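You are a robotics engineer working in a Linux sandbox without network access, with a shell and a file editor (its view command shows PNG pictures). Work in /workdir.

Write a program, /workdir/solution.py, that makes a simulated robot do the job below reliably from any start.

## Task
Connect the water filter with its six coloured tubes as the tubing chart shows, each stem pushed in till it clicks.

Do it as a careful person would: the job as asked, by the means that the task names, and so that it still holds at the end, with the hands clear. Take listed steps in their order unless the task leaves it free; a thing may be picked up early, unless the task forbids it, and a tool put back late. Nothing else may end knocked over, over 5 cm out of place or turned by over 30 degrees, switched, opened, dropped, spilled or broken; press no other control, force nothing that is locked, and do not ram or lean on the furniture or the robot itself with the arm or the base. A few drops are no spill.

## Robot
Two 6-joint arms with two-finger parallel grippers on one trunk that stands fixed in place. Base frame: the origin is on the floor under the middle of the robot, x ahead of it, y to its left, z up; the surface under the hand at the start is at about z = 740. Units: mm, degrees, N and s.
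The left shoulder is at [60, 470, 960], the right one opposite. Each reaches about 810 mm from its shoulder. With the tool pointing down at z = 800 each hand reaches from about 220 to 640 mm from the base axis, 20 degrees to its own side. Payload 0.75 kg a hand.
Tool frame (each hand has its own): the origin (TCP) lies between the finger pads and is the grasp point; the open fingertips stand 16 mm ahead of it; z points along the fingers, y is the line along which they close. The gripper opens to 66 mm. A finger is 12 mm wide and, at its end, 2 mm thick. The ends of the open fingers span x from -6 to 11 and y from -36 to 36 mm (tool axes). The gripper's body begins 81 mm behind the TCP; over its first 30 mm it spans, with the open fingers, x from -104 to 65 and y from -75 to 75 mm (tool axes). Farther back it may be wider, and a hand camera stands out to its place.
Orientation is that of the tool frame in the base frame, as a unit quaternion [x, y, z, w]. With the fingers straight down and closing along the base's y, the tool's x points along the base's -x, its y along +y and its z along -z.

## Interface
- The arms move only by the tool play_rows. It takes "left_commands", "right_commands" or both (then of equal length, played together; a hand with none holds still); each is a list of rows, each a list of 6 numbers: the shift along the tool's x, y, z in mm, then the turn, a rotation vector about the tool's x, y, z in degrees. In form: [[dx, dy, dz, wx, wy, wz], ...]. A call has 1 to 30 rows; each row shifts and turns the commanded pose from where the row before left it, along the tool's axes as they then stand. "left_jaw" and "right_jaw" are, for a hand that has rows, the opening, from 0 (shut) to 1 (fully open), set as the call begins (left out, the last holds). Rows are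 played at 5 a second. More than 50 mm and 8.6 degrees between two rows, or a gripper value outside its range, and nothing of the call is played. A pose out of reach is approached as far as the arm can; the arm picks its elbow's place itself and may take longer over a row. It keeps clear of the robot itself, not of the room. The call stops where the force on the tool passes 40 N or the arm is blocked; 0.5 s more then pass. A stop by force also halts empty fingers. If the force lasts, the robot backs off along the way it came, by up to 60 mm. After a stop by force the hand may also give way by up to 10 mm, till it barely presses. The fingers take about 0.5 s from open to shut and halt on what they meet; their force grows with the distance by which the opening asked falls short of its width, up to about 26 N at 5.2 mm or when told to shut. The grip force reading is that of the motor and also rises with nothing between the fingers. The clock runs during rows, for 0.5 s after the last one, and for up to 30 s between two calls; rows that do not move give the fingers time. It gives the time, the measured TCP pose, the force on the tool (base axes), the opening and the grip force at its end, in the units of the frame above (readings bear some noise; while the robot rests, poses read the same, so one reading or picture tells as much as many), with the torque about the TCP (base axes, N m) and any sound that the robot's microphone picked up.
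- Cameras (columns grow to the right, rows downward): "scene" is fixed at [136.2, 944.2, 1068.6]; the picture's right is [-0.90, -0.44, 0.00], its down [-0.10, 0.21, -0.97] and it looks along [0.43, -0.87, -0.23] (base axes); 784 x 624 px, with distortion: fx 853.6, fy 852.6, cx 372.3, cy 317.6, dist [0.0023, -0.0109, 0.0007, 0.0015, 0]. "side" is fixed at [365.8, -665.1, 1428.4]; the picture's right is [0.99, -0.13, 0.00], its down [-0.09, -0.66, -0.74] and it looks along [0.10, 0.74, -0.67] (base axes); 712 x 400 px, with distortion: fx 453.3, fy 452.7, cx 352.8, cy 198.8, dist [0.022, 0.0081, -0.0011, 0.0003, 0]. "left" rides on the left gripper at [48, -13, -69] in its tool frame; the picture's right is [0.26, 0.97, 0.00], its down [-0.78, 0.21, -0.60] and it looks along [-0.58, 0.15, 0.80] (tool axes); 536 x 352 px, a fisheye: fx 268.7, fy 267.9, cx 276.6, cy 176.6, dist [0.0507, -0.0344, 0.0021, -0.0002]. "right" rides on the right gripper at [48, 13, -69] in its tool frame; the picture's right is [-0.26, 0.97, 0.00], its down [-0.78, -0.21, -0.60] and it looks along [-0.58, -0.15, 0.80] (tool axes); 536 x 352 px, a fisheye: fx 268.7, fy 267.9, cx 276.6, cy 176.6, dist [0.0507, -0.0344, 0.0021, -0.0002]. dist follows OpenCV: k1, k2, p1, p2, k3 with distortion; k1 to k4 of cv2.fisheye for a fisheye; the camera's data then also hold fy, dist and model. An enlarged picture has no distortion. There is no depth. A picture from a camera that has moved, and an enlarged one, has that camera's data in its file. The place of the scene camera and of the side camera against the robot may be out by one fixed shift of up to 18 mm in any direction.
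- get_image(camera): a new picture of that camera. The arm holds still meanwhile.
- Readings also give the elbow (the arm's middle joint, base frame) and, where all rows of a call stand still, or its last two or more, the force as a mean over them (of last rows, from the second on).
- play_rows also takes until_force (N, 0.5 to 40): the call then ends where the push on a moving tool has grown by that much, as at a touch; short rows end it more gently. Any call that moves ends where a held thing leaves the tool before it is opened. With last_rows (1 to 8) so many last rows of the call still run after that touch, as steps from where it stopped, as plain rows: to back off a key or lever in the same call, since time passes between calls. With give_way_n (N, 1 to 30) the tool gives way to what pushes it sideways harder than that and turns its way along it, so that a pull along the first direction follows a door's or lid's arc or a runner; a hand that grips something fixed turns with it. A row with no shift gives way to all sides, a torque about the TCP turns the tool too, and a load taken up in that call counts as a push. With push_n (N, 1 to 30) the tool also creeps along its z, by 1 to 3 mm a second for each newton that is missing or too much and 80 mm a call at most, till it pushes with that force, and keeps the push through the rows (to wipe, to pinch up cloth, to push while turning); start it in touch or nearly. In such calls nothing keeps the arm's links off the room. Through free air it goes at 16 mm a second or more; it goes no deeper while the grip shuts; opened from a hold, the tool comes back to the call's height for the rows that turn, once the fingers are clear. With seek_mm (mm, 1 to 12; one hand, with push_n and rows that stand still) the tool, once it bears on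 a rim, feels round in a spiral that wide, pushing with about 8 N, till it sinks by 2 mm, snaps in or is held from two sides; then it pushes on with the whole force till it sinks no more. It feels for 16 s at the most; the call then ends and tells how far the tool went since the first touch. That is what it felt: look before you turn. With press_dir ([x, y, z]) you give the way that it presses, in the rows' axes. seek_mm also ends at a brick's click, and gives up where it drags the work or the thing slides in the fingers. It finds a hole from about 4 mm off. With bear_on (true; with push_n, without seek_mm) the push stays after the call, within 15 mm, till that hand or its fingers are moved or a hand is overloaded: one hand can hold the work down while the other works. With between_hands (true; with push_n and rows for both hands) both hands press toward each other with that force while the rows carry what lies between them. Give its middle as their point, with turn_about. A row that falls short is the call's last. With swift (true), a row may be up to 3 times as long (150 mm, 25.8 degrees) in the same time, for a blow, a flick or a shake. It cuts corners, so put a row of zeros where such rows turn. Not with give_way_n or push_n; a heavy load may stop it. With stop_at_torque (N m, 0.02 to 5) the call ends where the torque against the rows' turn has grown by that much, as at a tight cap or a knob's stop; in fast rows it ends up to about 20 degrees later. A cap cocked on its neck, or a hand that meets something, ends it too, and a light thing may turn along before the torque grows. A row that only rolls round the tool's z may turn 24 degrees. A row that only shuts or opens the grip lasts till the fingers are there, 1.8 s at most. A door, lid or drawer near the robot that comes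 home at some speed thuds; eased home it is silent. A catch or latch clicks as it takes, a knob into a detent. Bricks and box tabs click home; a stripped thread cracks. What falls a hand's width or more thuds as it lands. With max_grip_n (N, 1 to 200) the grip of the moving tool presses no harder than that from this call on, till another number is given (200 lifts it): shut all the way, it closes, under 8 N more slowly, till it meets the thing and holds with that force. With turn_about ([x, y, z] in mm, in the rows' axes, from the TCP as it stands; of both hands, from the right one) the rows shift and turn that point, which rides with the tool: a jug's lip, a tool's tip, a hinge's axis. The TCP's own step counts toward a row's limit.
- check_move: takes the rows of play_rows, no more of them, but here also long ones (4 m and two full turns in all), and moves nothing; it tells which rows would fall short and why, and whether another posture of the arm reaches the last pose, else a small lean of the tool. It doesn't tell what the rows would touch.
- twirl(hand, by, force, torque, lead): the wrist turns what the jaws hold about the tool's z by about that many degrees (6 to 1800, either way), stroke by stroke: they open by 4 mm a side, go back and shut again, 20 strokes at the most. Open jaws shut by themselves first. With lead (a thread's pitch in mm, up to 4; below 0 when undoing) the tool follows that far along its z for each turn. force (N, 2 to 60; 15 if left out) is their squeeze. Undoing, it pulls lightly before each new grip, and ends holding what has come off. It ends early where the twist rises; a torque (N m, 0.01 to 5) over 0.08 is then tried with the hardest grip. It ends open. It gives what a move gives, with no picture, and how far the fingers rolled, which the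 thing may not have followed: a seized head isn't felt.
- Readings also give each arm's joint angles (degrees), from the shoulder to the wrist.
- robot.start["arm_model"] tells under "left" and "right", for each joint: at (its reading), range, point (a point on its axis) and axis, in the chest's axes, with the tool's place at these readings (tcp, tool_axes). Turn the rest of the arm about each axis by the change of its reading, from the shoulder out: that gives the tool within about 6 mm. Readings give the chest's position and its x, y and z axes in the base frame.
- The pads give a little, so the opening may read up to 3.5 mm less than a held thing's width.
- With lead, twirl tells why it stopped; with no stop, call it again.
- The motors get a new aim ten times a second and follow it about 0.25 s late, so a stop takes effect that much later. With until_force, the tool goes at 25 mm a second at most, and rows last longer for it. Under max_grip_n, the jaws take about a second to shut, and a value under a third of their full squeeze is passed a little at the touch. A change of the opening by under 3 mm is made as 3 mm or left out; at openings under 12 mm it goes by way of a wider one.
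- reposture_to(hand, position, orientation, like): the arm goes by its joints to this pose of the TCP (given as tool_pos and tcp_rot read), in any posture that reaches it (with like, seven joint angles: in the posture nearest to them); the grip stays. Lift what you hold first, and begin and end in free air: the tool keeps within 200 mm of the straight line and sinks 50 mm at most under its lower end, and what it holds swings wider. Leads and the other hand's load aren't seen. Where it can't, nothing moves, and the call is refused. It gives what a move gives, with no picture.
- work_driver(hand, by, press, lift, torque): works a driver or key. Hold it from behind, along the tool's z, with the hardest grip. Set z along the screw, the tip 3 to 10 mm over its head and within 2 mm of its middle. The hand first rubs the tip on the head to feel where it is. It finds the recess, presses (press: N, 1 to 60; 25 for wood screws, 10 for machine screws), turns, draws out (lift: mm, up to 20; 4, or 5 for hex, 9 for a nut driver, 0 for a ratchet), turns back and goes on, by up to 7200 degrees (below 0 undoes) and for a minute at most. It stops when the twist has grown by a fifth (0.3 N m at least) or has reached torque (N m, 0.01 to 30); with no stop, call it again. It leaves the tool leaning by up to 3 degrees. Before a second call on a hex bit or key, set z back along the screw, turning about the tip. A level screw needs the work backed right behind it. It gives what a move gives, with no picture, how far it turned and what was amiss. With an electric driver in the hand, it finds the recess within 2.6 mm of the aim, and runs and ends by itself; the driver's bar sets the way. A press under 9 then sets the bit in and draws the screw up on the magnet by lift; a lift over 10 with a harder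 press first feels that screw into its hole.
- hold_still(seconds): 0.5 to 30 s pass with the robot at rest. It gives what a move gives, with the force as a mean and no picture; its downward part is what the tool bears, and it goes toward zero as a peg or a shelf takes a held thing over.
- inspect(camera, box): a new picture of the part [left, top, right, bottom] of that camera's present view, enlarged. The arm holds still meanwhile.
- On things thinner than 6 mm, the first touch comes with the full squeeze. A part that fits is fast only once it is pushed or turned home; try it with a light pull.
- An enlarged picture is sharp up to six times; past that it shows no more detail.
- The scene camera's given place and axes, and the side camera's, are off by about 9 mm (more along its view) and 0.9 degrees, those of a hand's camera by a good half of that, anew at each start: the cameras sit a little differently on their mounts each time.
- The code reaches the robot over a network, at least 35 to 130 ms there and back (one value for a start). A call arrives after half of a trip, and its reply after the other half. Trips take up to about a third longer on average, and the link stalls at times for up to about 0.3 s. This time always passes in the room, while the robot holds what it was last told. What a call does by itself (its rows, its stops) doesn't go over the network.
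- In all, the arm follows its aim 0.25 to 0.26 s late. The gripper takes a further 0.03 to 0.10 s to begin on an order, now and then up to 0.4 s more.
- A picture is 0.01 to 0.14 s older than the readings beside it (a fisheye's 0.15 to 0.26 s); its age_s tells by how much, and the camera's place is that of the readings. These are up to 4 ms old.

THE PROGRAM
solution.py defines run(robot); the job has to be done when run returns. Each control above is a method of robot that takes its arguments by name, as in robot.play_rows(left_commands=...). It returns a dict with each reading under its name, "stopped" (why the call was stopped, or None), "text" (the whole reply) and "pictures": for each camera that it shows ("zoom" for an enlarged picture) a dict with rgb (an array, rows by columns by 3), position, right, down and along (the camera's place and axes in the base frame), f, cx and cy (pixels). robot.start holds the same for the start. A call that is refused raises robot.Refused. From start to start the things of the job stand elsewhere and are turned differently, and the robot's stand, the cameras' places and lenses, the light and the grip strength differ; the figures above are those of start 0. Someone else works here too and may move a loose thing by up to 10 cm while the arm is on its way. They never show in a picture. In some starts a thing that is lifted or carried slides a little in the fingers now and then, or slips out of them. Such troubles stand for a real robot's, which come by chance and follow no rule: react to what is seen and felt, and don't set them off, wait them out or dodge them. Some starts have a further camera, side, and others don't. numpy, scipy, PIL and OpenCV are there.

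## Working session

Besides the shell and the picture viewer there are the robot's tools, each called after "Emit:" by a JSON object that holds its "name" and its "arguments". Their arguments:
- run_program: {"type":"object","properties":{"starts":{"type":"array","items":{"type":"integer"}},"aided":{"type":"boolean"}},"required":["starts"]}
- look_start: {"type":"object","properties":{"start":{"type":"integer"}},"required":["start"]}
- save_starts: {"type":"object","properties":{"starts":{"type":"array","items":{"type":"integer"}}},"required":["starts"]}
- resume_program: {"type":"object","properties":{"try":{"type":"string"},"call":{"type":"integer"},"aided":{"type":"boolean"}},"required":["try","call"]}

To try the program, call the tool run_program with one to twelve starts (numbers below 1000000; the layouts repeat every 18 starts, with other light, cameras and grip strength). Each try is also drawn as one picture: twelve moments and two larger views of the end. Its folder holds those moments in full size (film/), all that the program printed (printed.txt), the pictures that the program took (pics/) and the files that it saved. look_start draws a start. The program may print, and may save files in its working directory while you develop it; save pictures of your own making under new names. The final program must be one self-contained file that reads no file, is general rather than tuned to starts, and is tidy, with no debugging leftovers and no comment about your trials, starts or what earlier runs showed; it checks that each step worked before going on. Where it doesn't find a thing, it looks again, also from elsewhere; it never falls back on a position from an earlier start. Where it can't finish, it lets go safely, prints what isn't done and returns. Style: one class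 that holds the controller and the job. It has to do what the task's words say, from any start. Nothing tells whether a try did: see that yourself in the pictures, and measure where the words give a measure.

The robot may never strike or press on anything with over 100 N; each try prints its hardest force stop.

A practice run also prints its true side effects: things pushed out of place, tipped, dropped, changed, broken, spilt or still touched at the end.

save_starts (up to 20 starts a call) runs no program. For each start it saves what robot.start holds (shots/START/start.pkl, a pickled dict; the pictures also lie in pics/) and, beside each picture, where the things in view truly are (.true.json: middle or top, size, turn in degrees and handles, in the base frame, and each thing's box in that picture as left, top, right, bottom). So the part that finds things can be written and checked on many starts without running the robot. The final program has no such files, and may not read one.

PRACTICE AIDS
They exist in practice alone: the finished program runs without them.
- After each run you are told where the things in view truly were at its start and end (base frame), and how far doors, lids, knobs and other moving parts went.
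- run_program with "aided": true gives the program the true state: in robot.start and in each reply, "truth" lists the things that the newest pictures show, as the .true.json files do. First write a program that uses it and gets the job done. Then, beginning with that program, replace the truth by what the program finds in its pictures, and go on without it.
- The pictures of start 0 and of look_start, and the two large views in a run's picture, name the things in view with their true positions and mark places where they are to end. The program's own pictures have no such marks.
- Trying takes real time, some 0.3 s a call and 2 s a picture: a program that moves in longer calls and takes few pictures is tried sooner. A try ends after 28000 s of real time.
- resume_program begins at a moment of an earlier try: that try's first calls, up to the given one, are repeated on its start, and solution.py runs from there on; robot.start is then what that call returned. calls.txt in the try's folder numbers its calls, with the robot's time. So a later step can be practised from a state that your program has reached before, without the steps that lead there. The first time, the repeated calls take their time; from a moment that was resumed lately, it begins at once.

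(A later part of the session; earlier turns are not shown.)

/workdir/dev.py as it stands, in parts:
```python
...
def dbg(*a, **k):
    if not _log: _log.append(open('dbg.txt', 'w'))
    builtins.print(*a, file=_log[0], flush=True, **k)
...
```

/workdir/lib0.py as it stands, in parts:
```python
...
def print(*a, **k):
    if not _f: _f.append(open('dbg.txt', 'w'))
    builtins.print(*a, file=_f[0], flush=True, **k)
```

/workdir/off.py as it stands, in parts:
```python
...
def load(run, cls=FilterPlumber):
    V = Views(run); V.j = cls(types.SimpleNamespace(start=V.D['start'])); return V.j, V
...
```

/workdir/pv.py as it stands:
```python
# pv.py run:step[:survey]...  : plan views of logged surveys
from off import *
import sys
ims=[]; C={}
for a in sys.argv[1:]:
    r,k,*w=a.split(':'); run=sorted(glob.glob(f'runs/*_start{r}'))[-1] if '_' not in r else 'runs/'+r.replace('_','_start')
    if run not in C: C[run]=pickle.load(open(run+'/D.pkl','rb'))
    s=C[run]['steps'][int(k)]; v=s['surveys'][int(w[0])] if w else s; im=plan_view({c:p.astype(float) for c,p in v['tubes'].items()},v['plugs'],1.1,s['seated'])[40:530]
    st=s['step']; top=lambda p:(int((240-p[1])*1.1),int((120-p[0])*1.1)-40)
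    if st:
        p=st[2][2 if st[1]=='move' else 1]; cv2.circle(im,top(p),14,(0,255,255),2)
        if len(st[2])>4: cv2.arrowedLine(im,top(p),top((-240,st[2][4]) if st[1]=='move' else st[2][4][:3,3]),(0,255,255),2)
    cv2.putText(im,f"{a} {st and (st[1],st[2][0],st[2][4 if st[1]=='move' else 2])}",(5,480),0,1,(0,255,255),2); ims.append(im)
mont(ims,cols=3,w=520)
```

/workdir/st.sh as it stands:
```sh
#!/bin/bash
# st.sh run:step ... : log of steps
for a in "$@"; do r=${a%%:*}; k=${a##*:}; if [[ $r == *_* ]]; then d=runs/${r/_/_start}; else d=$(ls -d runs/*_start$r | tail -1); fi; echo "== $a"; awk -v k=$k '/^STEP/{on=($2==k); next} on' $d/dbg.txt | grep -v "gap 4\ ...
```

Emit:
{"name": "run_program", "arguments": {"starts": [57,58,60,61,62,63,64,65,66,67,68,69], "aided": true}}

```text
start 57: the program ran to its end; ended at 1419 s after 1060 calls; force stops 1, the hardest at 40 N; side effects: none; picture: runs/036_start57/film.png
truly, at the start (base frame, mm): red tube middle [405.0, 309.0, 754.0]; red stem plug middle [503.0, 295.0, 747.0], turned -115.0 degrees; red stem plug middle [475.0, 233.0, 747.0], turned -115.0 degrees; white tube middle [339.0, 310.0, 744.0]; white stem plug middle [413.0, 384.0, 747.0], turned -64.0 degrees; white stem plug middle [442.0, 323.0, 747.0], turned -64.0 degrees; green tube middle [393.0, 19.0, 744.0]; green stem plug middle [496.0, 23.0, 747.0], turned -107.0 degrees; green stem plug middle [478.0, -38.0, 747.0], turned -105.0 degrees; blue tube middle [343.0, 117.0, 746.0]; blue stem plug middle [425.0, 186.0, 750.0], turned 141.0 degrees; blue stem plug middle [447.0, 150.0, 747.0], turned 100.0 degrees; black tube middle [355.0, -135.0, 744.0]; black stem plug middle [458.0, -120.0, 747.0], turned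 -102.0 degrees; black stem plug middle [445.0, -187.0, 747.0], turned -101.0 degrees; yellow tube middle [435.0, -350.0, 752.0]
truly, at the end (base frame, mm): red tube middle [471.0, 333.0, 782.0]; red stem plug middle [567.0, 370.0, 785.0], turned -90.0 degrees; red stem plug middle [567.0, 285.0, 785.0], turned -90.0 degrees; white tube middle [470.0, 199.0, 773.0]; white stem plug middle [567.0, 235.0, 785.0], turned -89.0 degrees; white stem plug middle [567.0, 165.0, 785.0], turned -90.0 degrees; green tube middle [469.0, 77.0, 775.0]; green stem plug middle [566.0, 115.0, 785.0], turned -89.0 degrees; green stem plug middle [566.0, 45.0, 785.0], turned -90.0 degrees; blue tube middle [465.0, -114.0, 774.0]; blue stem plug middle [566.0, -220.0, 785.0], turned 89.0 degrees; blue stem plug middle [566.0, -5.0, 785.0], turned 92.0 degrees; black tube middle [470.0, -88.0, 772.0]; black stem plug middle [567.0, -55.0, 785.0], turned -90.0 degrees; black stem plug middle [566.0, -135.0, 785.0], turned -90.0 degrees; yellow tube middle [470.0, -310.0, 765.0]
seated 11 steps 18

start 58: the program ran to its end; ended at 1435 s after 1085 calls; force stops 2, the hardest at 40 N; side effects: none; picture: runs/036_start58/film.png
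truly, at the start (base frame, mm): red tube middle [369.0, 299.0, 744.0]; red stem plug middle [474.0, 284.0, 747.0], turned -122.0 degrees; red stem plug middle [438.0, 226.0, 747.0], turned -122.0 degrees; white tube middle [304.0, 388.0, 744.0]; white stem plug middle [405.0, 413.0, 747.0], turned -96.0 degrees; white stem plug middle [398.0, 345.0, 747.0], turned -96.0 degrees; green tube middle [374.0, 55.0, 744.0]; green stem plug middle [478.0, 40.0, 747.0], turned -119.0 degrees; green stem plug middle [445.0, -19.0, 747.0], turned -119.0 degrees; blue tube middle [277.0, 139.0, 744.0]; blue stem plug middle [390.0, 176.0, 747.0], turned -89.0 degrees; blue stem plug middle [391.0, 108.0, 747.0], turned -89.0 degrees; black tube middle [334.0, -210.0, 744.0]; black stem plug middle [404.0, -134.0, 747.0], turned -62.0 degrees; black stem plug middle [436.0, -194.0, 747.0], turned -62.0 degrees; yellow tube middle [381.0, -329.0, 752.0]
truly, at the end (base frame, mm): red tube middle [420.0, 321.0, 772.0]; red stem plug middle [517.0, 370.0, 785.0], turned -89.0 degrees; red stem plug middle [516.0, 285.0, 785.0], turned -90.0 degrees; white tube middle [420.0, 198.0, 773.0]; white stem plug middle [517.0, 235.0, 785.0], turned -89.0 degrees; white stem plug middle [517.0, 165.0, 785.0], turned -90.0 degrees; green tube middle [420.0, 74.0, 775.0]; green stem plug middle [517.0, 115.0, 785.0], turned -89.0 degrees; green stem plug middle [517.0, 45.0, 785.0], turned -90.0 degrees; blue tube middle [415.0, -115.0, 769.0]; blue stem plug middle [517.0, -5.0, 785.0], turned -88.0 degrees; blue stem plug middle [517.0, -220.0, 785.0], turned -90.0 degrees; black tube middle [420.0, -90.0, 770.0]; black stem plug middle [517.0, -55.0, 785.0], turned -90.0 degrees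; black stem plug middle [516.0, -135.0, 785.0], turned -90.0 degrees; yellow tube middle [419.0, -313.0, 766.0]
seated 11 steps 18

start 60: the program ran to its end; ended at 1210 s after 878 calls; force stops 1, the hardest at 40 N; side effects: none; picture: runs/036_start60/film.png
truly, at the start (base frame, mm): red tube middle [305.0, 160.0, 744.0]; red stem plug middle [398.0, 205.0, 747.0], turned -84.0 degrees; red stem plug middle [406.0, 137.0, 747.0], turned -84.0 degrees; white tube middle [273.0, 341.0, 744.0]; white stem plug middle [357.0, 402.0, 747.0], turned -74.0 degrees; white stem plug middle [376.0, 337.0, 747.0], turned -73.0 degrees; green tube middle [362.0, -37.0, 747.0]; green stem plug middle [467.0, -45.0, 748.0], turned -114.0 degrees; green stem plug middle [435.0, -113.0, 748.0], turned -118.0 degrees; blue tube middle [392.0, 13.0, 744.0]; blue stem plug middle [459.0, 120.0, 747.0], turned -49.0 degrees; blue stem plug middle [517.0, 22.0, 747.0], turned -69.0 degrees; black tube middle [394.0, -191.0, 744.0]; black stem plug middle [477.0, -129.0, 747.0], turned -72.0 degrees; black stem plug middle [498.0, -194.0, 747.0], turned -72.0 degrees; yellow tube middle [422.0, -344.0, 752.0]
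truly, at the end (base frame, mm): red tube middle [469.0, 327.0, 774.0]; red stem plug middle [567.0, 370.0, 785.0], turned -90.0 degrees; red stem plug middle [566.0, 285.0, 785.0], turned -90.0 degrees; white tube middle [469.0, 198.0, 773.0]; white stem plug middle [566.0, 235.0, 785.0], turned -90.0 degrees; white stem plug middle [567.0, 165.0, 785.0], turned -90.0 degrees; green tube middle [470.0, 76.0, 775.0]; green stem plug middle [566.0, 115.0, 785.0], turned -90.0 degrees; green stem plug middle [567.0, 45.0, 785.0], turned -90.0 degrees; blue tube middle [466.0, -114.0, 769.0]; blue stem plug middle [567.0, -5.0, 785.0], turned -88.0 degrees; blue stem plug middle [567.0, -220.0, 785.0], turned -91.0 degrees; black tube middle [471.0, -87.0, 770.0]; black stem plug middle [566.0, -55.0, 785.0], turned -90.0 degrees; black stem plug middle [567.0, -135.0, 785.0], turned -90.0 degrees; yellow tube middle [469.0, -314.0, 766.0]
seated 11 steps 16

start 61: the program ran to its end; ended at 1576 s after 1140 calls; force stops 7, the hardest at 40 N; side effects: none; picture: runs/036_start61/film.png
truly, at the start (base frame, mm): red tube middle [395.0, 296.0, 748.0]; red stem plug middle [495.0, 290.0, 747.0], turned -113.0 degrees; red stem plug middle [481.0, 245.0, 748.0], turned -102.0 degrees; white tube middle [313.0, 371.0, 745.0]; white stem plug middle [415.0, 422.0, 747.0], turned -83.0 degrees; white stem plug middle [401.0, 299.0, 749.0], turned -110.0 degrees; green tube middle [362.0, 53.0, 744.0]; green stem plug middle [464.0, 78.0, 747.0], turned -96.0 degrees; green stem plug middle [456.0, 10.0, 747.0], turned -95.0 degrees; blue tube middle [403.0, 268.0, 744.0]; blue stem plug middle [523.0, 245.0, 747.0], turned -116.0 degrees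; blue stem plug middle [482.0, 184.0, 747.0], turned -118.0 degrees; black tube middle [269.0, 7.0, 746.0]; black stem plug middle [352.0, 74.0, 748.0], turned -72.0 degrees; black stem plug middle [376.0, -21.0, 747.0], turned -86.0 degrees; yellow tube middle [428.0, -276.0, 752.0]
truly, at the end (base frame, mm): red tube middle [470.0, 377.0, 774.0]; red stem plug middle [567.0, 420.0, 785.0], turned -90.0 degrees; red stem plug middle [567.0, 335.0, 785.0], turned -90.0 degrees; white tube middle [470.0, 249.0, 772.0]; white stem plug middle [567.0, 285.0, 785.0], turned -90.0 degrees; white stem plug middle [567.0, 215.0, 785.0], turned -90.0 degrees; green tube middle [469.0, 127.0, 775.0]; green stem plug middle [566.0, 165.0, 785.0], turned -89.0 degrees; green stem plug middle [567.0, 95.0, 785.0], turned -90.0 degrees; blue tube middle [467.0, -63.0, 766.0]; blue stem plug middle [567.0, 45.0, 785.0], turned -90.0 degrees; blue stem plug middle [567.0, -170.0, 785.0], turned -91.0 degrees; black tube middle [471.0, -41.0, 767.0]; black stem plug middle [567.0, -5.0, 785.0], turned -90.0 degrees; black stem plug middle [567.0, -85.0, 785.0], turned -89.0 degrees; yellow tube middle [469.0, -263.0, 766.0]
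seated 11 steps 20

start 62: the program ran to its end; ended at 1118 s after 836 calls; force stops 0; side effects: none; picture: runs/036_start62/film.png
truly, at the start (base frame, mm): red tube middle [369.0, 203.0, 744.0]; red stem plug middle [464.0, 243.0, 747.0], turned -86.0 degrees; red stem plug middle [469.0, 175.0, 747.0], turned -86.0 degrees; white tube middle [283.0, 335.0, 744.0]; white stem plug middle [386.0, 351.0, 747.0], turned -100.0 degrees; white stem plug middle [373.0, 284.0, 747.0], turned -100.0 degrees; green tube middle [288.0, -36.0, 744.0]; green stem plug middle [392.0, -48.0, 747.0], turned -115.0 degrees; green stem plug middle [362.0, -109.0, 747.0], turned -115.0 degrees; blue tube middle [339.0, -12.0, 747.0]; blue stem plug middle [433.0, 48.0, 747.0], turned -65.0 degrees; blue stem plug middle [462.0, -14.0, 747.0], turned -66.0 degrees; black tube middle [324.0, -179.0, 744.0]; black stem plug middle [425.0, -156.0, 747.0], turned -96.0 degrees; black stem plug middle [417.0, -224.0, 747.0], turned -96.0 degrees; yellow tube middle [376.0, -393.0, 752.0]
truly, at the end (base frame, mm): red tube middle [420.0, 277.0, 774.0]; red stem plug middle [517.0, 320.0, 785.0], turned -90.0 degrees; red stem plug middle [517.0, 235.0, 785.0], turned -90.0 degrees; white tube middle [419.0, 149.0, 774.0]; white stem plug middle [517.0, 185.0, 785.0], turned -90.0 degrees; white stem plug middle [517.0, 115.0, 785.0], turned -90.0 degrees; green tube middle [420.0, 28.0, 774.0]; green stem plug middle [516.0, 65.0, 785.0], turned -91.0 degrees; green stem plug middle [517.0, -5.0, 785.0], turned -90.0 degrees; blue tube middle [417.0, -158.0, 769.0]; blue stem plug middle [517.0, -55.0, 785.0], turned -89.0 degrees; blue stem plug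 middle [517.0, -270.0, 785.0], turned -90.0 degrees; black tube middle [421.0, -137.0, 771.0]; black stem plug middle [517.0, -105.0, 785.0], turned -90.0 degrees; black stem plug middle [517.0, -185.0, 785.0], turned -91.0 degrees; yellow tube middle [419.0, -364.0, 765.0]
seated 11 steps 15

start 63: the program ran to its end; ended at 1251 s after 910 calls; force stops 1, the hardest at 40 N; side effects: none; picture: runs/036_start63/film.png
truly, at the start (base frame, mm): red tube middle [348.0, 308.0, 744.0]; red stem plug middle [450.0, 327.0, 747.0], turned -98.0 degrees; red stem plug middle [440.0, 260.0, 747.0], turned -98.0 degrees; white tube middle [356.0, 470.0, 744.0]; white stem plug middle [458.0, 490.0, 747.0], turned -98.0 degrees; white stem plug middle [448.0, 423.0, 747.0], turned -98.0 degrees; green tube middle [321.0, 49.0, 746.0]; green stem plug middle [419.0, 33.0, 748.0], turned -118.0 degrees; green stem plug middle [405.0, -2.0, 748.0], turned -103.0 degrees; blue tube middle [358.0, 91.0, 744.0]; blue stem plug middle [427.0, 186.0, 747.0], turned -53.0 degrees; blue stem plug middle [473.0, 129.0, 747.0], turned -56.0 degrees; black tube middle [265.0, -34.0, 744.0]; black stem plug middle [369.0, -39.0, 747.0], turned -113.0 degrees; black stem plug middle [343.0, -102.0, 747.0], turned -113.0 degrees; yellow tube middle [386.0, -290.0, 752.0]
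truly, at the end (base frame, mm): red tube middle [419.0, 376.0, 775.0]; red stem plug middle [517.0, 420.0, 785.0], turned -89.0 degrees; red stem plug middle [516.0, 335.0, 785.0], turned -90.0 degrees; white tube middle [420.0, 249.0, 773.0]; white stem plug middle [517.0, 285.0, 785.0], turned -90.0 degrees; white stem plug middle [517.0, 215.0, 785.0], turned -89.0 degrees; green tube middle [420.0, 129.0, 774.0]; green stem plug middle [517.0, 165.0, 785.0], turned -90.0 degrees; green stem plug middle [517.0, 95.0, 785.0], turned -90.0 degrees; blue tube middle [416.0, -62.0, 767.0]; blue stem plug middle [517.0, 45.0, 785.0], turned -90.0 degrees; blue stem plug middle [517.0, -170.0, 785.0], turned -91.0 degrees; black tube middle [420.0, -43.0, 773.0]; black stem plug middle [517.0, -5.0, 785.0], turned -89.0 degrees; black stem plug middle [517.0, -85.0, 785.0], turned -89.0 degrees; yellow tube middle [420.0, -261.0, 765.0]
seated 11 steps 16

start 64: the program ran to its end; ended at 1934 s after 1387 calls; force stops 2, the hardest at 40 N; side effects: none; picture: runs/036_start64/film.png
truly, at the start (base frame, mm): red tube middle [262.0, 223.0, 744.0]; red stem plug middle [361.0, 255.0, 747.0], turned -91.0 degrees; red stem plug middle [359.0, 187.0, 747.0], turned -91.0 degrees; white tube middle [307.0, 391.0, 744.0]; white stem plug middle [404.0, 427.0, 747.0], turned -89.0 degrees; white stem plug middle [406.0, 359.0, 747.0], turned -89.0 degrees; green tube middle [252.0, -12.0, 744.0]; green stem plug middle [338.0, 46.0, 747.0], turned -75.0 degrees; green stem plug middle [355.0, -19.0, 747.0], turned -75.0 degrees; blue tube middle [307.0, 33.0, 745.0]; blue stem plug middle [422.0, 65.0, 747.0], turned -91.0 degrees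; blue stem plug middle [419.0, -3.0, 747.0], turned -90.0 degrees; black tube middle [322.0, -202.0, 744.0]; black stem plug middle [403.0, -137.0, 747.0], turned -70.0 degrees; black stem plug middle [426.0, -201.0, 747.0], turned -70.0 degrees; yellow tube middle [320.0, -354.0, 752.0]
truly, at the end (base frame, mm): red tube middle [373.0, 308.0, 772.0]; red stem plug middle [465.0, 370.0, 785.0], turned -88.0 degrees; red stem plug middle [466.0, 285.0, 785.0], turned -89.0 degrees; white tube middle [372.0, 216.0, 776.0]; white stem plug middle [467.0, 235.0, 785.0], turned -91.0 degrees; white stem plug middle [467.0, 165.0, 785.0], turned -91.0 degrees; green tube middle [369.0, 77.0, 774.0]; green stem plug middle [466.0, 115.0, 785.0], turned -89.0 degrees; green stem plug middle [467.0, 45.0, 785.0], turned -90.0 degrees; blue tube middle [365.0, -111.0, 773.0]; blue stem plug middle [467.0, -5.0, 785.0], turned -90.0 degrees; blue stem plug middle [467.0, -220.0, 785.0], turned -91.0 degrees; black tube middle [370.0, -94.0, 770.0]; black stem plug middle [467.0, -55.0, 785.0], turned -90.0 degrees; black stem plug middle [467.0, -135.0, 785.0], turned -90.0 degrees; yellow tube middle [369.0, -314.0, 766.0]
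seated 11 steps 24

start 65: the program ran to its end; ended at 2816 s after 2101 calls; force stops 66, the hardest at 40 N; side effects: none; picture: runs/036_start65/film.png
truly, at the start (base frame, mm): red tube middle [428.0, 165.0, 748.0]; red stem plug middle [510.0, 224.0, 747.0], turned -72.0 degrees; red stem plug middle [531.0, 159.0, 747.0], turned -72.0 degrees; white tube middle [397.0, 319.0, 744.0]; white stem plug middle [489.0, 366.0, 747.0], turned -82.0 degrees; white stem plug middle [498.0, 299.0, 747.0], turned -82.0 degrees; green tube middle [370.0, 49.0, 744.0]; green stem plug middle [474.0, 48.0, 747.0], turned -110.0 degrees; green stem plug middle [452.0, -16.0, 747.0], turned -109.0 degrees; blue tube middle [318.0, 163.0, 744.0]; blue stem plug middle [436.0, 174.0, 747.0], turned -102.0 degrees; blue stem plug middle [422.0, 108.0, 747.0], turned -102.0 degrees; black tube middle [401.0, -200.0, 744.0]; black stem plug middle [487.0, -141.0, 747.0], turned -75.0 degrees; black stem plug middle [504.0, -207.0, 747.0], turned -75.0 degrees; yellow tube middle [428.0, -365.0, 752.0]
truly, at the end (base frame, mm): red tube middle [470.0, 330.0, 778.0]; red stem plug middle [567.0, 370.0, 785.0], turned -89.0 degrees; red stem plug middle [567.0, 285.0, 785.0], turned -90.0 degrees; white tube middle [470.0, 199.0, 773.0]; white stem plug middle [567.0, 235.0, 785.0], turned -90.0 degrees; white stem plug middle [567.0, 165.0, 785.0], turned -90.0 degrees; green tube middle [470.0, 77.0, 774.0]; green stem plug middle [566.0, 115.0, 785.0], turned -92.0 degrees; green stem plug middle [567.0, 45.0, 785.0], turned -90.0 degrees; blue tube middle [465.0, -115.0, 771.0]; blue stem plug middle [566.0, -5.0, 785.0], turned -88.0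 degrees; blue stem plug middle [567.0, -220.0, 785.0], turned -90.0 degrees; black tube middle [470.0, -87.0, 770.0]; black stem plug middle [567.0, -55.0, 785.0], turned -90.0 degrees; black stem plug middle [567.0, -135.0, 785.0], turned -90.0 degrees; yellow tube middle [470.0, -312.0, 766.0]
Not done: the blue tube is not home in the faucet in port.
seated 10 steps 45

start 66: the program ran to its end; ended at 1751 s after 1208 calls; force stops 9, the hardest at 60 N; side effects: none; picture: runs/036_start66/film.png
truly, at the start (base frame, mm): red tube middle [318.0, 402.0, 744.0]; red stem plug middle [421.0, 389.0, 747.0], turned -116.0 degrees; red stem plug middle [391.0, 328.0, 747.0], turned -116.0 degrees; white tube middle [390.0, 433.0, 748.0]; white stem plug middle [461.0, 499.0, 747.0], turned -57.0 degrees; white stem plug middle [498.0, 442.0, 747.0], turned -57.0 degrees; green tube middle [416.0, 75.0, 744.0]; green stem plug middle [512.0, 114.0, 747.0], turned -87.0 degrees; green stem plug middle [515.0, 47.0, 747.0], turned -87.0 degrees; blue tube middle [364.0, 257.0, 744.0]; blue stem plug middle [480.0, 283.0, 747.0], turned -94.0 degrees; blue stem plug middle [475.0, 215.0, 747.0], turned -94.0 degrees; black tube middle [372.0, -79.0, 744.0]; black stem plug middle [464.0, -30.0, 747.0], turned -81.0 degrees; black stem plug middle [474.0, -97.0, 747.0], turned -81.0 degrees; yellow tube middle [432.0, -227.0, 752.0]
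truly, at the end (base frame, mm): red tube middle [470.0, 427.0, 774.0]; red stem plug middle [567.0, 470.0, 785.0], turned -90.0 degrees; red stem plug middle [567.0, 385.0, 785.0], turned -90.0 degrees; white tube middle [471.0, 316.0, 776.0]; white stem plug middle [566.0, 335.0, 785.0], turned -90.0 degrees; white stem plug middle [567.0, 265.0, 785.0], turned -90.0 degrees; green tube middle [470.0, 179.0, 773.0]; green stem plug middle [567.0, 215.0, 785.0], turned -90.0 degrees; green stem plug middle [567.0, 145.0, 785.0], turned -90.0 degrees; blue tube middle [466.0, -12.0, 764.0]; blue stem plug middle [567.0, 95.0, 785.0], turned -91.0 degrees; blue stem plug middle [567.0, -120.0, 785.0], turned -90.0 degrees; black tube middle [470.0, 5.0, 773.0]; black stem plug middle [567.0, 45.0, 785.0], turned -90.0 degrees; black stem plug middle [567.0, -35.0, 785.0], turned -89.0 degrees; yellow tube middle [469.0, -213.0, 765.0]
seated 11 steps 22

start 67: the program ran to its end; ended at 1447 s after 1045 calls; force stops 4, the hardest at 40 N; side effects: none; picture: runs/036_start67/film.png
truly, at the start (base frame, mm): red tube middle [369.0, 337.0, 744.0]; red stem plug middle [460.0, 386.0, 747.0], turned -81.0 degrees; red stem plug middle [471.0, 319.0, 747.0], turned -81.0 degrees; white tube middle [304.0, 508.0, 744.0]; white stem plug middle [406.0, 531.0, 747.0], turned -96.0 degrees; white stem plug middle [398.0, 463.0, 747.0], turned -96.0 degrees; green tube middle [386.0, 115.0, 746.0]; green stem plug middle [486.0, 141.0, 747.0], turned -95.0 degrees; green stem plug middle [482.0, 75.0, 748.0], turned -94.0 degrees; blue tube middle [306.0, 166.0, 744.0]; blue stem plug middle [425.0, 201.0, 747.0], turned -89.0 degrees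; blue stem plug middle [413.0, 111.0, 747.0], turned -100.0 degrees; black tube middle [301.0, 79.0, 748.0]; black stem plug middle [397.0, 56.0, 748.0], turned -122.0 degrees; black stem plug middle [382.0, 18.0, 748.0], turned -109.0 degrees; yellow tube middle [391.0, -234.0, 752.0]
truly, at the end (base frame, mm): red tube middle [420.0, 427.0, 773.0]; red stem plug middle [517.0, 470.0, 785.0], turned -90.0 degrees; red stem plug middle [516.0, 385.0, 785.0], turned -90.0 degrees; white tube middle [419.0, 300.0, 774.0]; white stem plug middle [517.0, 335.0, 785.0], turned -89.0 degrees; white stem plug middle [516.0, 265.0, 785.0], turned -90.0 degrees; green tube middle [420.0, 180.0, 773.0]; green stem plug middle [517.0, 215.0, 785.0], turned -90.0 degrees; green stem plug middle [517.0, 145.0, 785.0], turned -90.0 degrees; blue tube middle [415.0, -14.0, 771.0]; blue stem plug middle [517.0, 95.0, 785.0], turned -90.0 degrees; blue stem plug middle [517.0, -120.0, 785.0], turned -91.0 degrees; black tube middle [420.0, 9.0, 771.0]; black stem plug middle [516.0, 45.0, 785.0], turned -90.0 degrees; black stem plug middle [516.0, -35.0, 785.0], turned -90.0 degrees; yellow tube middle [420.0, -210.0, 765.0]
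seated 11 steps 20

start 68: the program ran to its end; ended at 1457 s after 1112 calls; force stops 4, the hardest at 40 N; side effects: none; picture: runs/036_start68/film.png
truly, at the start (base frame, mm): red tube middle [269.0, 142.0, 744.0]; red stem plug middle [360.0, 192.0, 747.0], turned -80.0 degrees; red stem plug middle [371.0, 125.0, 747.0], turned -80.0 degrees; white tube middle [393.0, 293.0, 744.0]; white stem plug middle [489.0, 333.0, 747.0], turned -87.0 degrees; white stem plug middle [492.0, 265.0, 747.0], turned -87.0 degrees; green tube middle [436.0, -56.0, 744.0]; green stem plug middle [533.0, -20.0, 747.0], turned -89.0 degrees; green stem plug middle [534.0, -88.0, 747.0], turned -89.0 degrees; blue tube middle [376.0, 213.0, 748.0]; blue stem plug middle [491.0, 189.0, 747.0], turned -120.0 degrees; blue stem plug middle [457.0, 130.0, 747.0], turned -120.0 degrees; black tube middle [429.0, -196.0, 744.0]; black stem plug middle [530.0, -171.0, 747.0], turned -95.0 degrees; black stem plug middle [523.0, -239.0, 747.0], turned -95.0 degrees; yellow tube middle [421.0, -337.0, 752.0]
truly, at the end (base frame, mm): red tube middle [469.0, 327.0, 775.0]; red stem plug middle [566.0, 370.0, 785.0], turned -90.0 degrees; red stem plug middle [566.0, 285.0, 785.0], turned -90.0 degrees; white tube middle [470.0, 199.0, 773.0]; white stem plug middle [567.0, 235.0, 785.0], turned -90.0 degrees; white stem plug middle [567.0, 165.0, 785.0], turned -90.0 degrees; green tube middle [471.0, 76.0, 774.0]; green stem plug middle [567.0, 115.0, 785.0], turned -92.0 degrees; green stem plug middle [567.0, 45.0, 785.0], turned -90.0 degrees; blue tube middle [464.0, -112.0, 777.0]; blue stem plug middle [567.0, -5.0, 785.0], turned -88.0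 degrees; blue stem plug middle [566.0, -220.0, 785.0], turned -91.0 degrees; black tube middle [470.0, -93.0, 771.0]; black stem plug middle [567.0, -55.0, 785.0], turned -89.0 degrees; black stem plug middle [567.0, -135.0, 785.0], turned -90.0 degrees; yellow tube middle [469.0, -314.0, 766.0]
seated 11 steps 18

start 69: the program ran to its end; ended at 1303 s after 981 calls; force stops 5, the hardest at 40 N; side effects: none; picture: runs/036_start69/film.png
truly, at the start (base frame, mm): red tube middle [424.0, 106.0, 744.0]; red stem plug middle [497.0, 174.0, 747.0], turned -60.0 degrees; red stem plug middle [531.0, 115.0, 747.0], turned -60.0 degrees; white tube middle [411.0, 264.0, 744.0]; white stem plug middle [477.0, 344.0, 747.0], turned -59.0 degrees; white stem plug middle [512.0, 286.0, 747.0], turned -59.0 degrees; green tube middle [328.0, -81.0, 744.0]; green stem plug middle [429.0, -79.0, 747.0], turned -109.0 degrees; green stem plug middle [413.0, -143.0, 747.0], turned -108.0 degrees; blue tube middle [286.0, 27.0, 746.0]; blue stem plug middle [392.0, 57.0, 750.0], turned 117.0 degrees; blue stem plug middle [394.0, 30.0, 751.0], turned 81.0 degrees; black tube middle [417.0, -296.0, 744.0]; black stem plug middle [495.0, -227.0, 747.0], turned -68.0 degrees; black stem plug middle [520.0, -290.0, 747.0], turned -68.0 degrees; yellow tube middle [430.0, -444.0, 752.0]
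truly, at the end (base frame, mm): red tube middle [471.0, 237.0, 772.0]; red stem plug middle [566.0, 270.0, 785.0], turned -89.0 degrees; red stem plug middle [567.0, 185.0, 785.0], turned -90.0 degrees; white tube middle [470.0, 96.0, 774.0]; white stem plug middle [567.0, 135.0, 785.0], turned -90.0 degrees; white stem plug middle [567.0, 65.0, 785.0], turned -90.0 degrees; green tube middle [470.0, -20.0, 774.0]; green stem plug middle [567.0, 15.0, 785.0], turned -92.0 degrees; green stem plug middle [567.0, -55.0, 785.0], turned -89.0 degrees; blue tube middle [466.0, -215.0, 773.0]; blue stem plug middle [567.0, -320.0, 785.0], turned 89.0 degrees; blue stem plug middle [567.0, -105.0, 785.0], turned 90.0 degrees; black tube middle [470.0, -190.0, 771.0]; black stem plug middle [567.0, -155.0, 785.0], turned -90.0 degrees; black stem plug middle [567.0, -235.0, 785.0], turned -90.0 degrees; yellow tube middle [469.0, -412.0, 765.0]
seated 11 steps 17
```

```bash
cd /workdir && python3 sum.py runs/036_*; grep -n "RESULT blue 9" runs/036_start65/dbg.txt | head -3; awk '/^STEP/{k=$2} /CONNECT blue port 9/{print k; exit}' runs/036_start65/dbg.txt
```

```text
036_start57 0:mred135 1:mwhi0 2:mgre-120 3:mblu-300 4:YEL10 5:BLA7 6:BLA8 7:BLU9 8:BLU6x2 9:GRE5 10:GRE4 11:WHI3S 12:WHI2 13:red1x8(enter) 14:mred135 15:RED1 16:RED0 17:-
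036_start58 0:mred135 1:mgre-120 2:mblu-285 3:mblu-345 4:YEL10 5:bla7x2(enter) 6:BLA7x2 7:bla8x8(push) 8:BLA8 9:BLU9 10:BLU6 11:GRE5 12:GRE4S 13:WHI3 14:WHI2 15:RED1 16:RED0S 17:-
036_start60 0:mred135(w0.0) 1:mred135 2:mgre-150 3:mblu-300 4:YEL10 5:BLA7 6:BLA8x2 7:BLU9 8:BLU6 9:GRE5 10:GRE4 11:WHI3 12:WHI2 13:RED1S 14:RED0 15:-
036_start61 0:mred135 1:mwhi0 2:mbla-495 3:mbla-495 4:mblu-270 5:mgre-150 6:YEL10 7:BLA7 8:BLA8 9:sblu9 10:BLU9x2S 11:GRE5S 12:blu6x4(push)S 13:BLU6 14:GRE4S 15:WHI3S 16:WHI2 17:RED1 18:RED0S 19:-
036_start62 0:mred135 1:mblu-240 2:mgre-120 3:YEL10x2 4:BLA7 5:BLA8 6:BLU9 7:BLU6 8:GRE5 9:GRE4x2 10:WHI3 11:WHI2 12:RED1 13:RED0 14:-
036_start63 0:mred150 1:mgre-150 2:YEL10 3:BLA7 4:BLA8x2 5:sblu9 6:BLU9 7:BLU6x2 8:GRE5 9:GRE4x3S 10:WHI3 11:WHI2 12:red1(held)S 13:RED1x2 14:RED0 15:-
036_start64 0:mred135S 1:mred135(w0.0) 2:mred135S 3:mblu-270 4:mred135S 5:mred135S 6:YEL10 7:BLA7x3 8:BLA8 9:blu9(push)S 10:BLU9 11:BLU6x6 12:mgre-270S 13:mgre-270 14:GRE5 15:GRE4 16:WHI3 17:WHI2 18:red1(push)S 19:RED1 20:red0(push) 21:red0(push) 22:RED0 23:-
036_start65 0:mred135 1:mwhi0 2:mgre-105 3:mblu-300 4:YEL10 5:BLA7x2 6:BLA8 7:blu9(push) 8:blu9(push)S 9:blu9(push)S 10:blu9(push)S 11:blu9(push)S 12:blu9(push)S 13:blu9(push)S 14:blu9(push)S 15:blu9(push)S 16:blu9(push)S 17:blu9(push)S 18:BLU6 19:blu9(push)S 20:blu9(push)S 21:GRE5x2 22:blu9(push)S 23:blu9(push)S 24:GRE4 25:blu9(push)S 26:blu9(push)S 27:blu9(push)S 28:WHI3 29:blu9(push)S 30:blu9(push)S 31:blu9(push)S 32:WHI2 33:blu9(push)S 34:blu9(push)S 35:RED1 36:blu9(push)S 37:blu9(push)S 38:blu9(push)S 39:RED0 40:blu9(push)S 41:blu9(push)S 42:blu9(push)S 43:blu9(push)S 44:blu9(push)S
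036_start66 0:mblu-270 1:mwhi45 2:mred150(w-)S 3:mred150(w-)S 4:mred150(w-)S 5:mred150(w-)S 6:mred150(w-)S 7:YEL10 8:BLA7S 9:BLA8 10:sblu9 11:mgre-225 12:mgre-195 13:BLU9 14:BLU6 15:GRE5S 16:GRE4S 17:WHI3x2 18:WHI2 19:RED1S 20:RED0 21:-
036_start67 0:mred150 1:mbla-465 2:mgre-150 3:syel10 4:YEL10 5:BLA7 6:bla8x2(push)S 7:BLA8 8:sblu9 9:mblu-300S 10:mblu-300S 11:BLU9x3 12:BLU6 13:GRE5 14:GRE4 15:WHI3 16:WHI2 17:RED1 18:RED0 19:-
036_start68 0:mblu-315 1:mwhi0 2:mred135 3:mgre-150 4:YEL10S 5:BLA7 6:BLA8 7:BLU9 8:BLU6x3S 9:GRE5S 10:GRE4 11:whi3x8(push) 12:mwhi0 13:WHI3S 14:WHI2 15:RED1 16:RED0 17:-
036_start69 0:mred150 1:mgre-135 2:mblu-345 3:mblu-300 4:YEL10 5:BLA7 6:BLA8 7:BLU9S 8:BLU6x2S 9:sgre5 10:GRE5S 11:GRE4 12:WHI3S 13:WHI2x5S 14:RED1 15:RED0 16:-
111:RESULT blue 9 False call 495
129:RESULT blue 9 False call 536
148:RESULT blue 9 False call 577
7
```

```bash
cd /workdir && awk '/^STEP/{on=($2==7||$2==8||$2==9); } on' runs/036_start65/dbg.txt | cut -c1-120; sed -n 480,500p runs/036_start65/calls.txt | cut -c1-200; python3 - <<'E'
import pickle
D=pickle.load(open('/workdir/runs/036_start65/D.pkl','rb'))
for i,(n,k,r) in enumerate(D['calls']):
    if 465<i<540 and ('heard' in r['text'] or 'snap' in r['text'] or 'click' in r['text']): print(i+1,n,[l for l in r['text'].split('\n') if 'heard' in l or 'click' in l])
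print([i+1 for i,(n,k,r) in enumerate(D['calls']) if 'heard' in r['text']])
E
```

```text
STEP 7 views 119-125 call 455 t 634 cpu 6 seated [7, 8, 10]
CONNECT blue port 9 cost 0 at -93 -280 11 23 0 grip 12 right 28 30 0 20 0
  v126 take blue -87.1 -278.3 4.6 23.9 -0.8 fit 0.58
  v127 take blue -87.6 -279.1 5.4 23.9 -0.9 fit 0.55
  grip 14.1 call 466
  v128 held blue -1.9 0.0 -18.1 -0.4 -26.9 fit 0.39 tip -23.1 -0.1 30.7 w 13.6
  v129 held blue -2.0 -0.1 -18.0 0.5 -26.7 fit 0.37 tip -23.1 0.1 30.6 w 13.6
    hole 0.0 0.4 0.4
    hole 0.0 -0.2 0.2
     gap 4 tip -4.4 -1.3 0.1 F -10 -6 3
     gap -1 tip 0.6 0.3 0.8 F -11 -6 2
     gap -5 tip 4.1 0.3 0.1 F -14 -7 4
     gap -8 tip 4.5 0.2 -1.4 F -18 -10 5
      push 1 tip 5.0 0.4 -1.8 grip 0.5 0.2 -0.4 F -12 -6 2 
      push 2 tip 5.7 -0.3 -2.7 grip 1.3 -0.5 -1.2 F -15 -7 2 
      push 3 tip 5.8 -0.3 -2.8 grip 1.4 -0.5 -1.2 F -17 -7 1 
      push 5 tip 8.5 -0.1 -1.7 grip 4.0 -0.5 -0.3 F -12 -5 1 
      push 7 tip 11.3 -0.0 -0.9 grip 6.9 -0.4 0.6 F -18 -7 -0 
      push 9 tip 13.3 0.1 -0.8 grip 8.9 -0.1 0.7 F -22 -7 1 
      push 12 tip 13.9 -0.0 -1.0 grip 9.5 -0.2 0.6 F -27 -8 2 
      push 17 tip 16.1 0.2 -1.2 grip 11.7 -0.0 0.4 F -31 -7 0 
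      push 22 tip 21.9 -0.2 -0.0 grip 17.5 -0.3 1.3 F -32 -6 -3 
RESULT blue 9 False call 495
STEP 8 views 131-137 call 510 t 708 cpu 6 seated [7, 8, 10]
CONNECT blue port 9 cost 0 at -12 -589 45 0 -0 grip 1 right 18 0 -2 26 0
  v138 take blue -11.4 -589.8 45.1 -0.0 0.1 fit 0.78
  v139 take blue -11.3 -589.8 45.1 0.1 0.0 fit 0.73
  grip 13.7 call 521
      push 1 tip 16.9 -0.2 0.1 grip 0.2 0.2 0.2 F -22 -10 6 
      push 2 tip 17.3 -0.2 -0.0 grip 0.6 0.2 0.2 F -23 -10 5 
      push 3 tip 17.9 -0.1 -0.1 grip 1.2 0.3 0.1 F -16 -5 5 
      push 5 tip 18.1 -0.0 -0.2 grip 1.4 0.4 0.0 F -23 -8 6 
      push 7 tip 18.2 0.0 -0.2 grip 1.5 0.5 -0.0 F -32 -11 6 
      push 9 tip 18.3 0.2 -0.3 grip 1.6 0.5 -0.1 F -31 -10 5 
      push 12 tip 18.3 0.2 -0.6 grip 1.6 0.6 -0.3 F -32 -9 6 
      push 17 tip 18.4 0.2 -0.7 grip 1.7 0.5 -0.5 F -35 -6 5 
   STOP 530 stopped in row 2 (right hand): the force on the tool passed its limit at 40 N (the readings are from after t
      push 22 tip 18.2 -0.2 -0.8 grip 1.5 0.1 -0.5 F -5 -3 2 
   STOP 531 stopped in row 4 (right hand): the force on the tool passed its limit at 40 N (the readings are from after t
      push 27 tip 19.3 -0.2 -0.3 grip 2.7 0.1 -0.1 F -37 -4 -1 
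RESULT blue 9 False call 536
STEP 9 views 140-146 call 551 t 763 cpu 6 seated [7, 8, 10]
CONNECT blue port 9 cost 0 at -12 -590 45 -0 -0 grip 1 right 18 0 -2 26 0
  v147 take blue -10.1 -589.6 44.9 -0.1 -0.1 fit 0.77
  v148 take blue -10.1 -589.8 45.1 0.1 0.5 fit 0.61
  grip 13.7 call 562
      push 1 tip 17.9 -0.0 0.3 grip -0.0 -0.0 -0.0 F -18 -9 4 
      push 2 tip 17.9 -0.0 0.2 grip 0.0 -0.0 0.1 F -21 -10 5 
      push 3 tip 18.0 -0.0 0.2 grip 0.1 -0.0 0.1 F -16 -6 6 
      push 5 tip 18.1 0.0 0.1 grip 0.2 0.1 -0.0 F -23 -9 5 
      push 7 tip 18.1 -0.1 0.0 grip 0.2 0.1 -0.0 F -22 -7 6 
      push 9 tip 18.2 -0.0 -0.1 grip 0.3 0.1 -0.1 F -22 -5 6 
      push 12 tip 18.5 0.2 -0.2 grip 0.6 0.4 -0.2 F -26 -6 5 
   STOP 570 stopped in row 3 (right hand): the force on the tool passed its limit at 40 N (the readings are from after t
      push 17 tip 18.3 -0.1 -0.1 grip 0.4 0.0 -0.1 F -36 -10 4 
   STOP 571 stopped in row 3 (right hand): the force on the tool passed its limit at 40 N (the readings are from after t
      push 22 tip 18.4 -0.1 -0.1 grip 0.5 -0.1 -0.1 F -34 -7 1 
   STOP 572 stopped in row 3 (right hand): the force on the tool passed its limit at 40 N (the readings are from after t
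      push 27 tip 18.8 -0.3 -0.2 grip 0.9 -0.2 -0.2 F -36 -7 1 
RESULT blue 9 False call 577
480 673.3 s play_rows
481 674.3 s play_rows
482 675.5 s play_rows
483 676.6 s play_rows
484 677.8 s play_rows
485 679.0 s play_rows
486 680.2 s play_rows
487 681.4 s play_rows
488 682.5 s play_rows
489 683.7 s play_rows
490 684.9 s play_rows
491 686.1 s play_rows
492 687.8 s play_rows
493 689.8 s play_rows
494 691.2 s play_rows
495 692.0 s reposture_to
496 694.5 s play_rows
497 694.6 s inspect
498 696.0 s play_rows
499 696.1 s inspect
500 697.9 s play_rows
491 play_rows ['heard: snap']
[319, 383, 435, 491, 954, 1104, 1236, 1410, 1584, 1716, 1891]
```

```bash
cd /workdir && cat > t45.py <<'E'
import glob,re
for run in sorted(glob.glob('runs/0[34]*_*')):
    try: T=open(run+'/dbg.txt').read().split('STEP ')[1:]
    except: continue
    n=0
    for s in T:
        if 'push ' not in s or 'RESULT' not in s or ' held ' in s: continue
        x=re.findall(r'take \w+ (\S+)',s)[-1]; d=re.findall(r'push (\d+) tip (\S+)',s); n+=1
        if n<5: print(run[5:],s.split()[0],re.search(r'CONNECT (\w+ port \d+)',s)[1],'x',x,'tip',d[0][1],'->',d[-1],'True call' in s)
E
python3 t45.py; ./st.sh 66:2 66:3 64:0 64:2 64:4 64:12 67:9 67:10 63:12 | cut -c1-170; python3 pv.py 66:2 64:0 64:2 64:12 67:9 67:10
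```

```text
030_start36 13 black port 7 x -12.0 tip 16.1 -> ('5', '16.9') True
030_start39 11 black port 7 x -11.6 tip 16.6 -> ('12', '17.9') True
030_start40 16 blue port 9 x -12.5 tip 15.7 -> ('12', '17.9') True
034_start43 41 yellow port 10 x -11.8 tip 16.4 -> ('32', '23.5') False
034_start43 42 yellow port 10 x -11.2 tip 16.7 -> ('32', '19.1') False
034_start43 43 yellow port 10 x -11.1 tip 17.0 -> ('22', '20.5') False
034_start43 44 yellow port 10 x -11.2 tip 16.9 -> ('32', '19.9') False
034_start47 9 black port 7 x -18.4 tip 10.2 -> ('17', '16.0') True
034_start52 7 blue port 9 x -15.3 tip 12.8 -> ('17', '16.6') True
034_start54 10 black port 7 x -13.6 tip 14.5 -> ('9', '16.5') True
035_start43 12 blue port 6 x -17.2 tip 11.1 -> ('22', '17.2') True
035_start49 6 black port 8 x -15.6 tip 12.6 -> ('7', '14.0') True
035_start49 14 blue port 6 x -13.1 tip 14.9 -> ('22', '17.6') True
035_start50 9 blue port 6 x -15.3 tip 12.7 -> ('22', '18.4') True
035_start56 12 white port 3 x -15.8 tip 12.3 -> ('12', '16.8') True
036_start64 10 blue port 9 x -13.5 tip 14.4 -> ('17', '18.8') True
036_start64 19 red port 1 x -12.3 tip 15.8 -> ('7', '16.6') True
036_start64 21 red port 0 x -14.7 tip 13.4 -> ('22', '21.0') False
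036_start64 22 red port 0 x -12.8 tip 15.2 -> ('7', '15.1') True
036_start65 8 blue port 9 x -11.3 tip 16.9 -> ('27', '19.3') False
036_start65 9 blue port 9 x -10.1 tip 17.9 -> ('27', '18.8') False
036_start65 10 blue port 9 x -10.4 tip 17.7 -> ('27', '20.2') False
036_start65 11 blue port 9 x -10.6 tip 17.6 -> ('27', '18.9') False
036_start67 7 black port 8 x -12.2 tip 16.0 -> ('1', '16.0') True
== 66:2
MOVE red port 150 cost 0 at -309 -40 3 -123 grip 0 left 5 0 0 24 0
   STOP 196 stopped in row 3 (left hand): the force on the tool passed its limit at 60 N (the readings are from after the stop); the command
  pinch None
== 66:3
MOVE red port 150 cost 0 at -306 -35 3 -127 grip 0 left 5 0 0 24 0
   STOP 239 stopped in row 2 (left hand): the force on the tool passed its limit at 54 N (the readings are from after the stop); the command
  pinch None
== 64:0
MOVE red port 135 cost 0 at -263 -169 3 -48 grip 10 left -18 -27 0 24 0
  grip 4.9 call 84
  pinch -1.1 -1.0 0.0
   STOP 85 stopped in row 4 (left hand): the held thing left the tool; the commanded pose is now the measured one
== 64:2
MOVE red port 135 cost 0 at -266 -126 3 -129 grip 8 left 18 -27 0 24 0
  grip 4.8 call 182
  pinch -0.4 0.3 0.0
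   STOP 186 stopped in row 4 (left hand): the held thing left the tool; the commanded pose is now the measured one
== 64:4
MOVE red port 135 cost 0 at -262 -129 3 -119 grip 6 left 18 -27 0 24 0
  grip 5.1 call 288
  pinch -1.3 0.7 0.0
   STOP 289 stopped in row 4 (left hand): the held thing left the tool; the commanded pose is now the measured one
== 64:12
MOVE green port -270 cost 0 at -244 -429 3 -11 grip 27 left -18 -27 0 24 0
  grip 5.1 call 856
  pinch -0.2 -1.0 0.0
   STOP 857 stopped in row 4 (left hand): the held thing left the tool; the commanded pose is now the measured one
== 67:9
MOVE blue port -300 cost 0 at -309 -410 3 -68 grip 3 left 5 -27 0 24 0
  grip 5.2 call 522
  pinch 2.8 1.1 0.0
   STOP 526 stopped in row 4 (left hand): the held thing left the tool; the commanded pose is now the measured one
== 67:10
MOVE blue port -300 cost 0 at -318 -410 3 -99 grip 4 left 18 -27 0 24 0
  grip 5.0 call 571
  pinch 2.0 -0.3 0.0
   STOP 582 stopped in row 5 (left hand): the held thing left the tool; the commanded pose is now the measured one
== 63:12
CONNECT red port 1 cost 0 at -86 118 8 7 -1 grip 6 left 13 -10 -5 26 0
  v187 take red -88.3 121.2 6.6 5.9 0.2 fit 0.75
  v188 take red -87.8 121.4 5.6 6.1 0.1 fit 0.62
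  grip 14.0 call 769
   STOP 771 stopped in row 6 (left hand): the held thing left the tool; the commanded pose is now the measured one
RESULT red 1 False call 776
```

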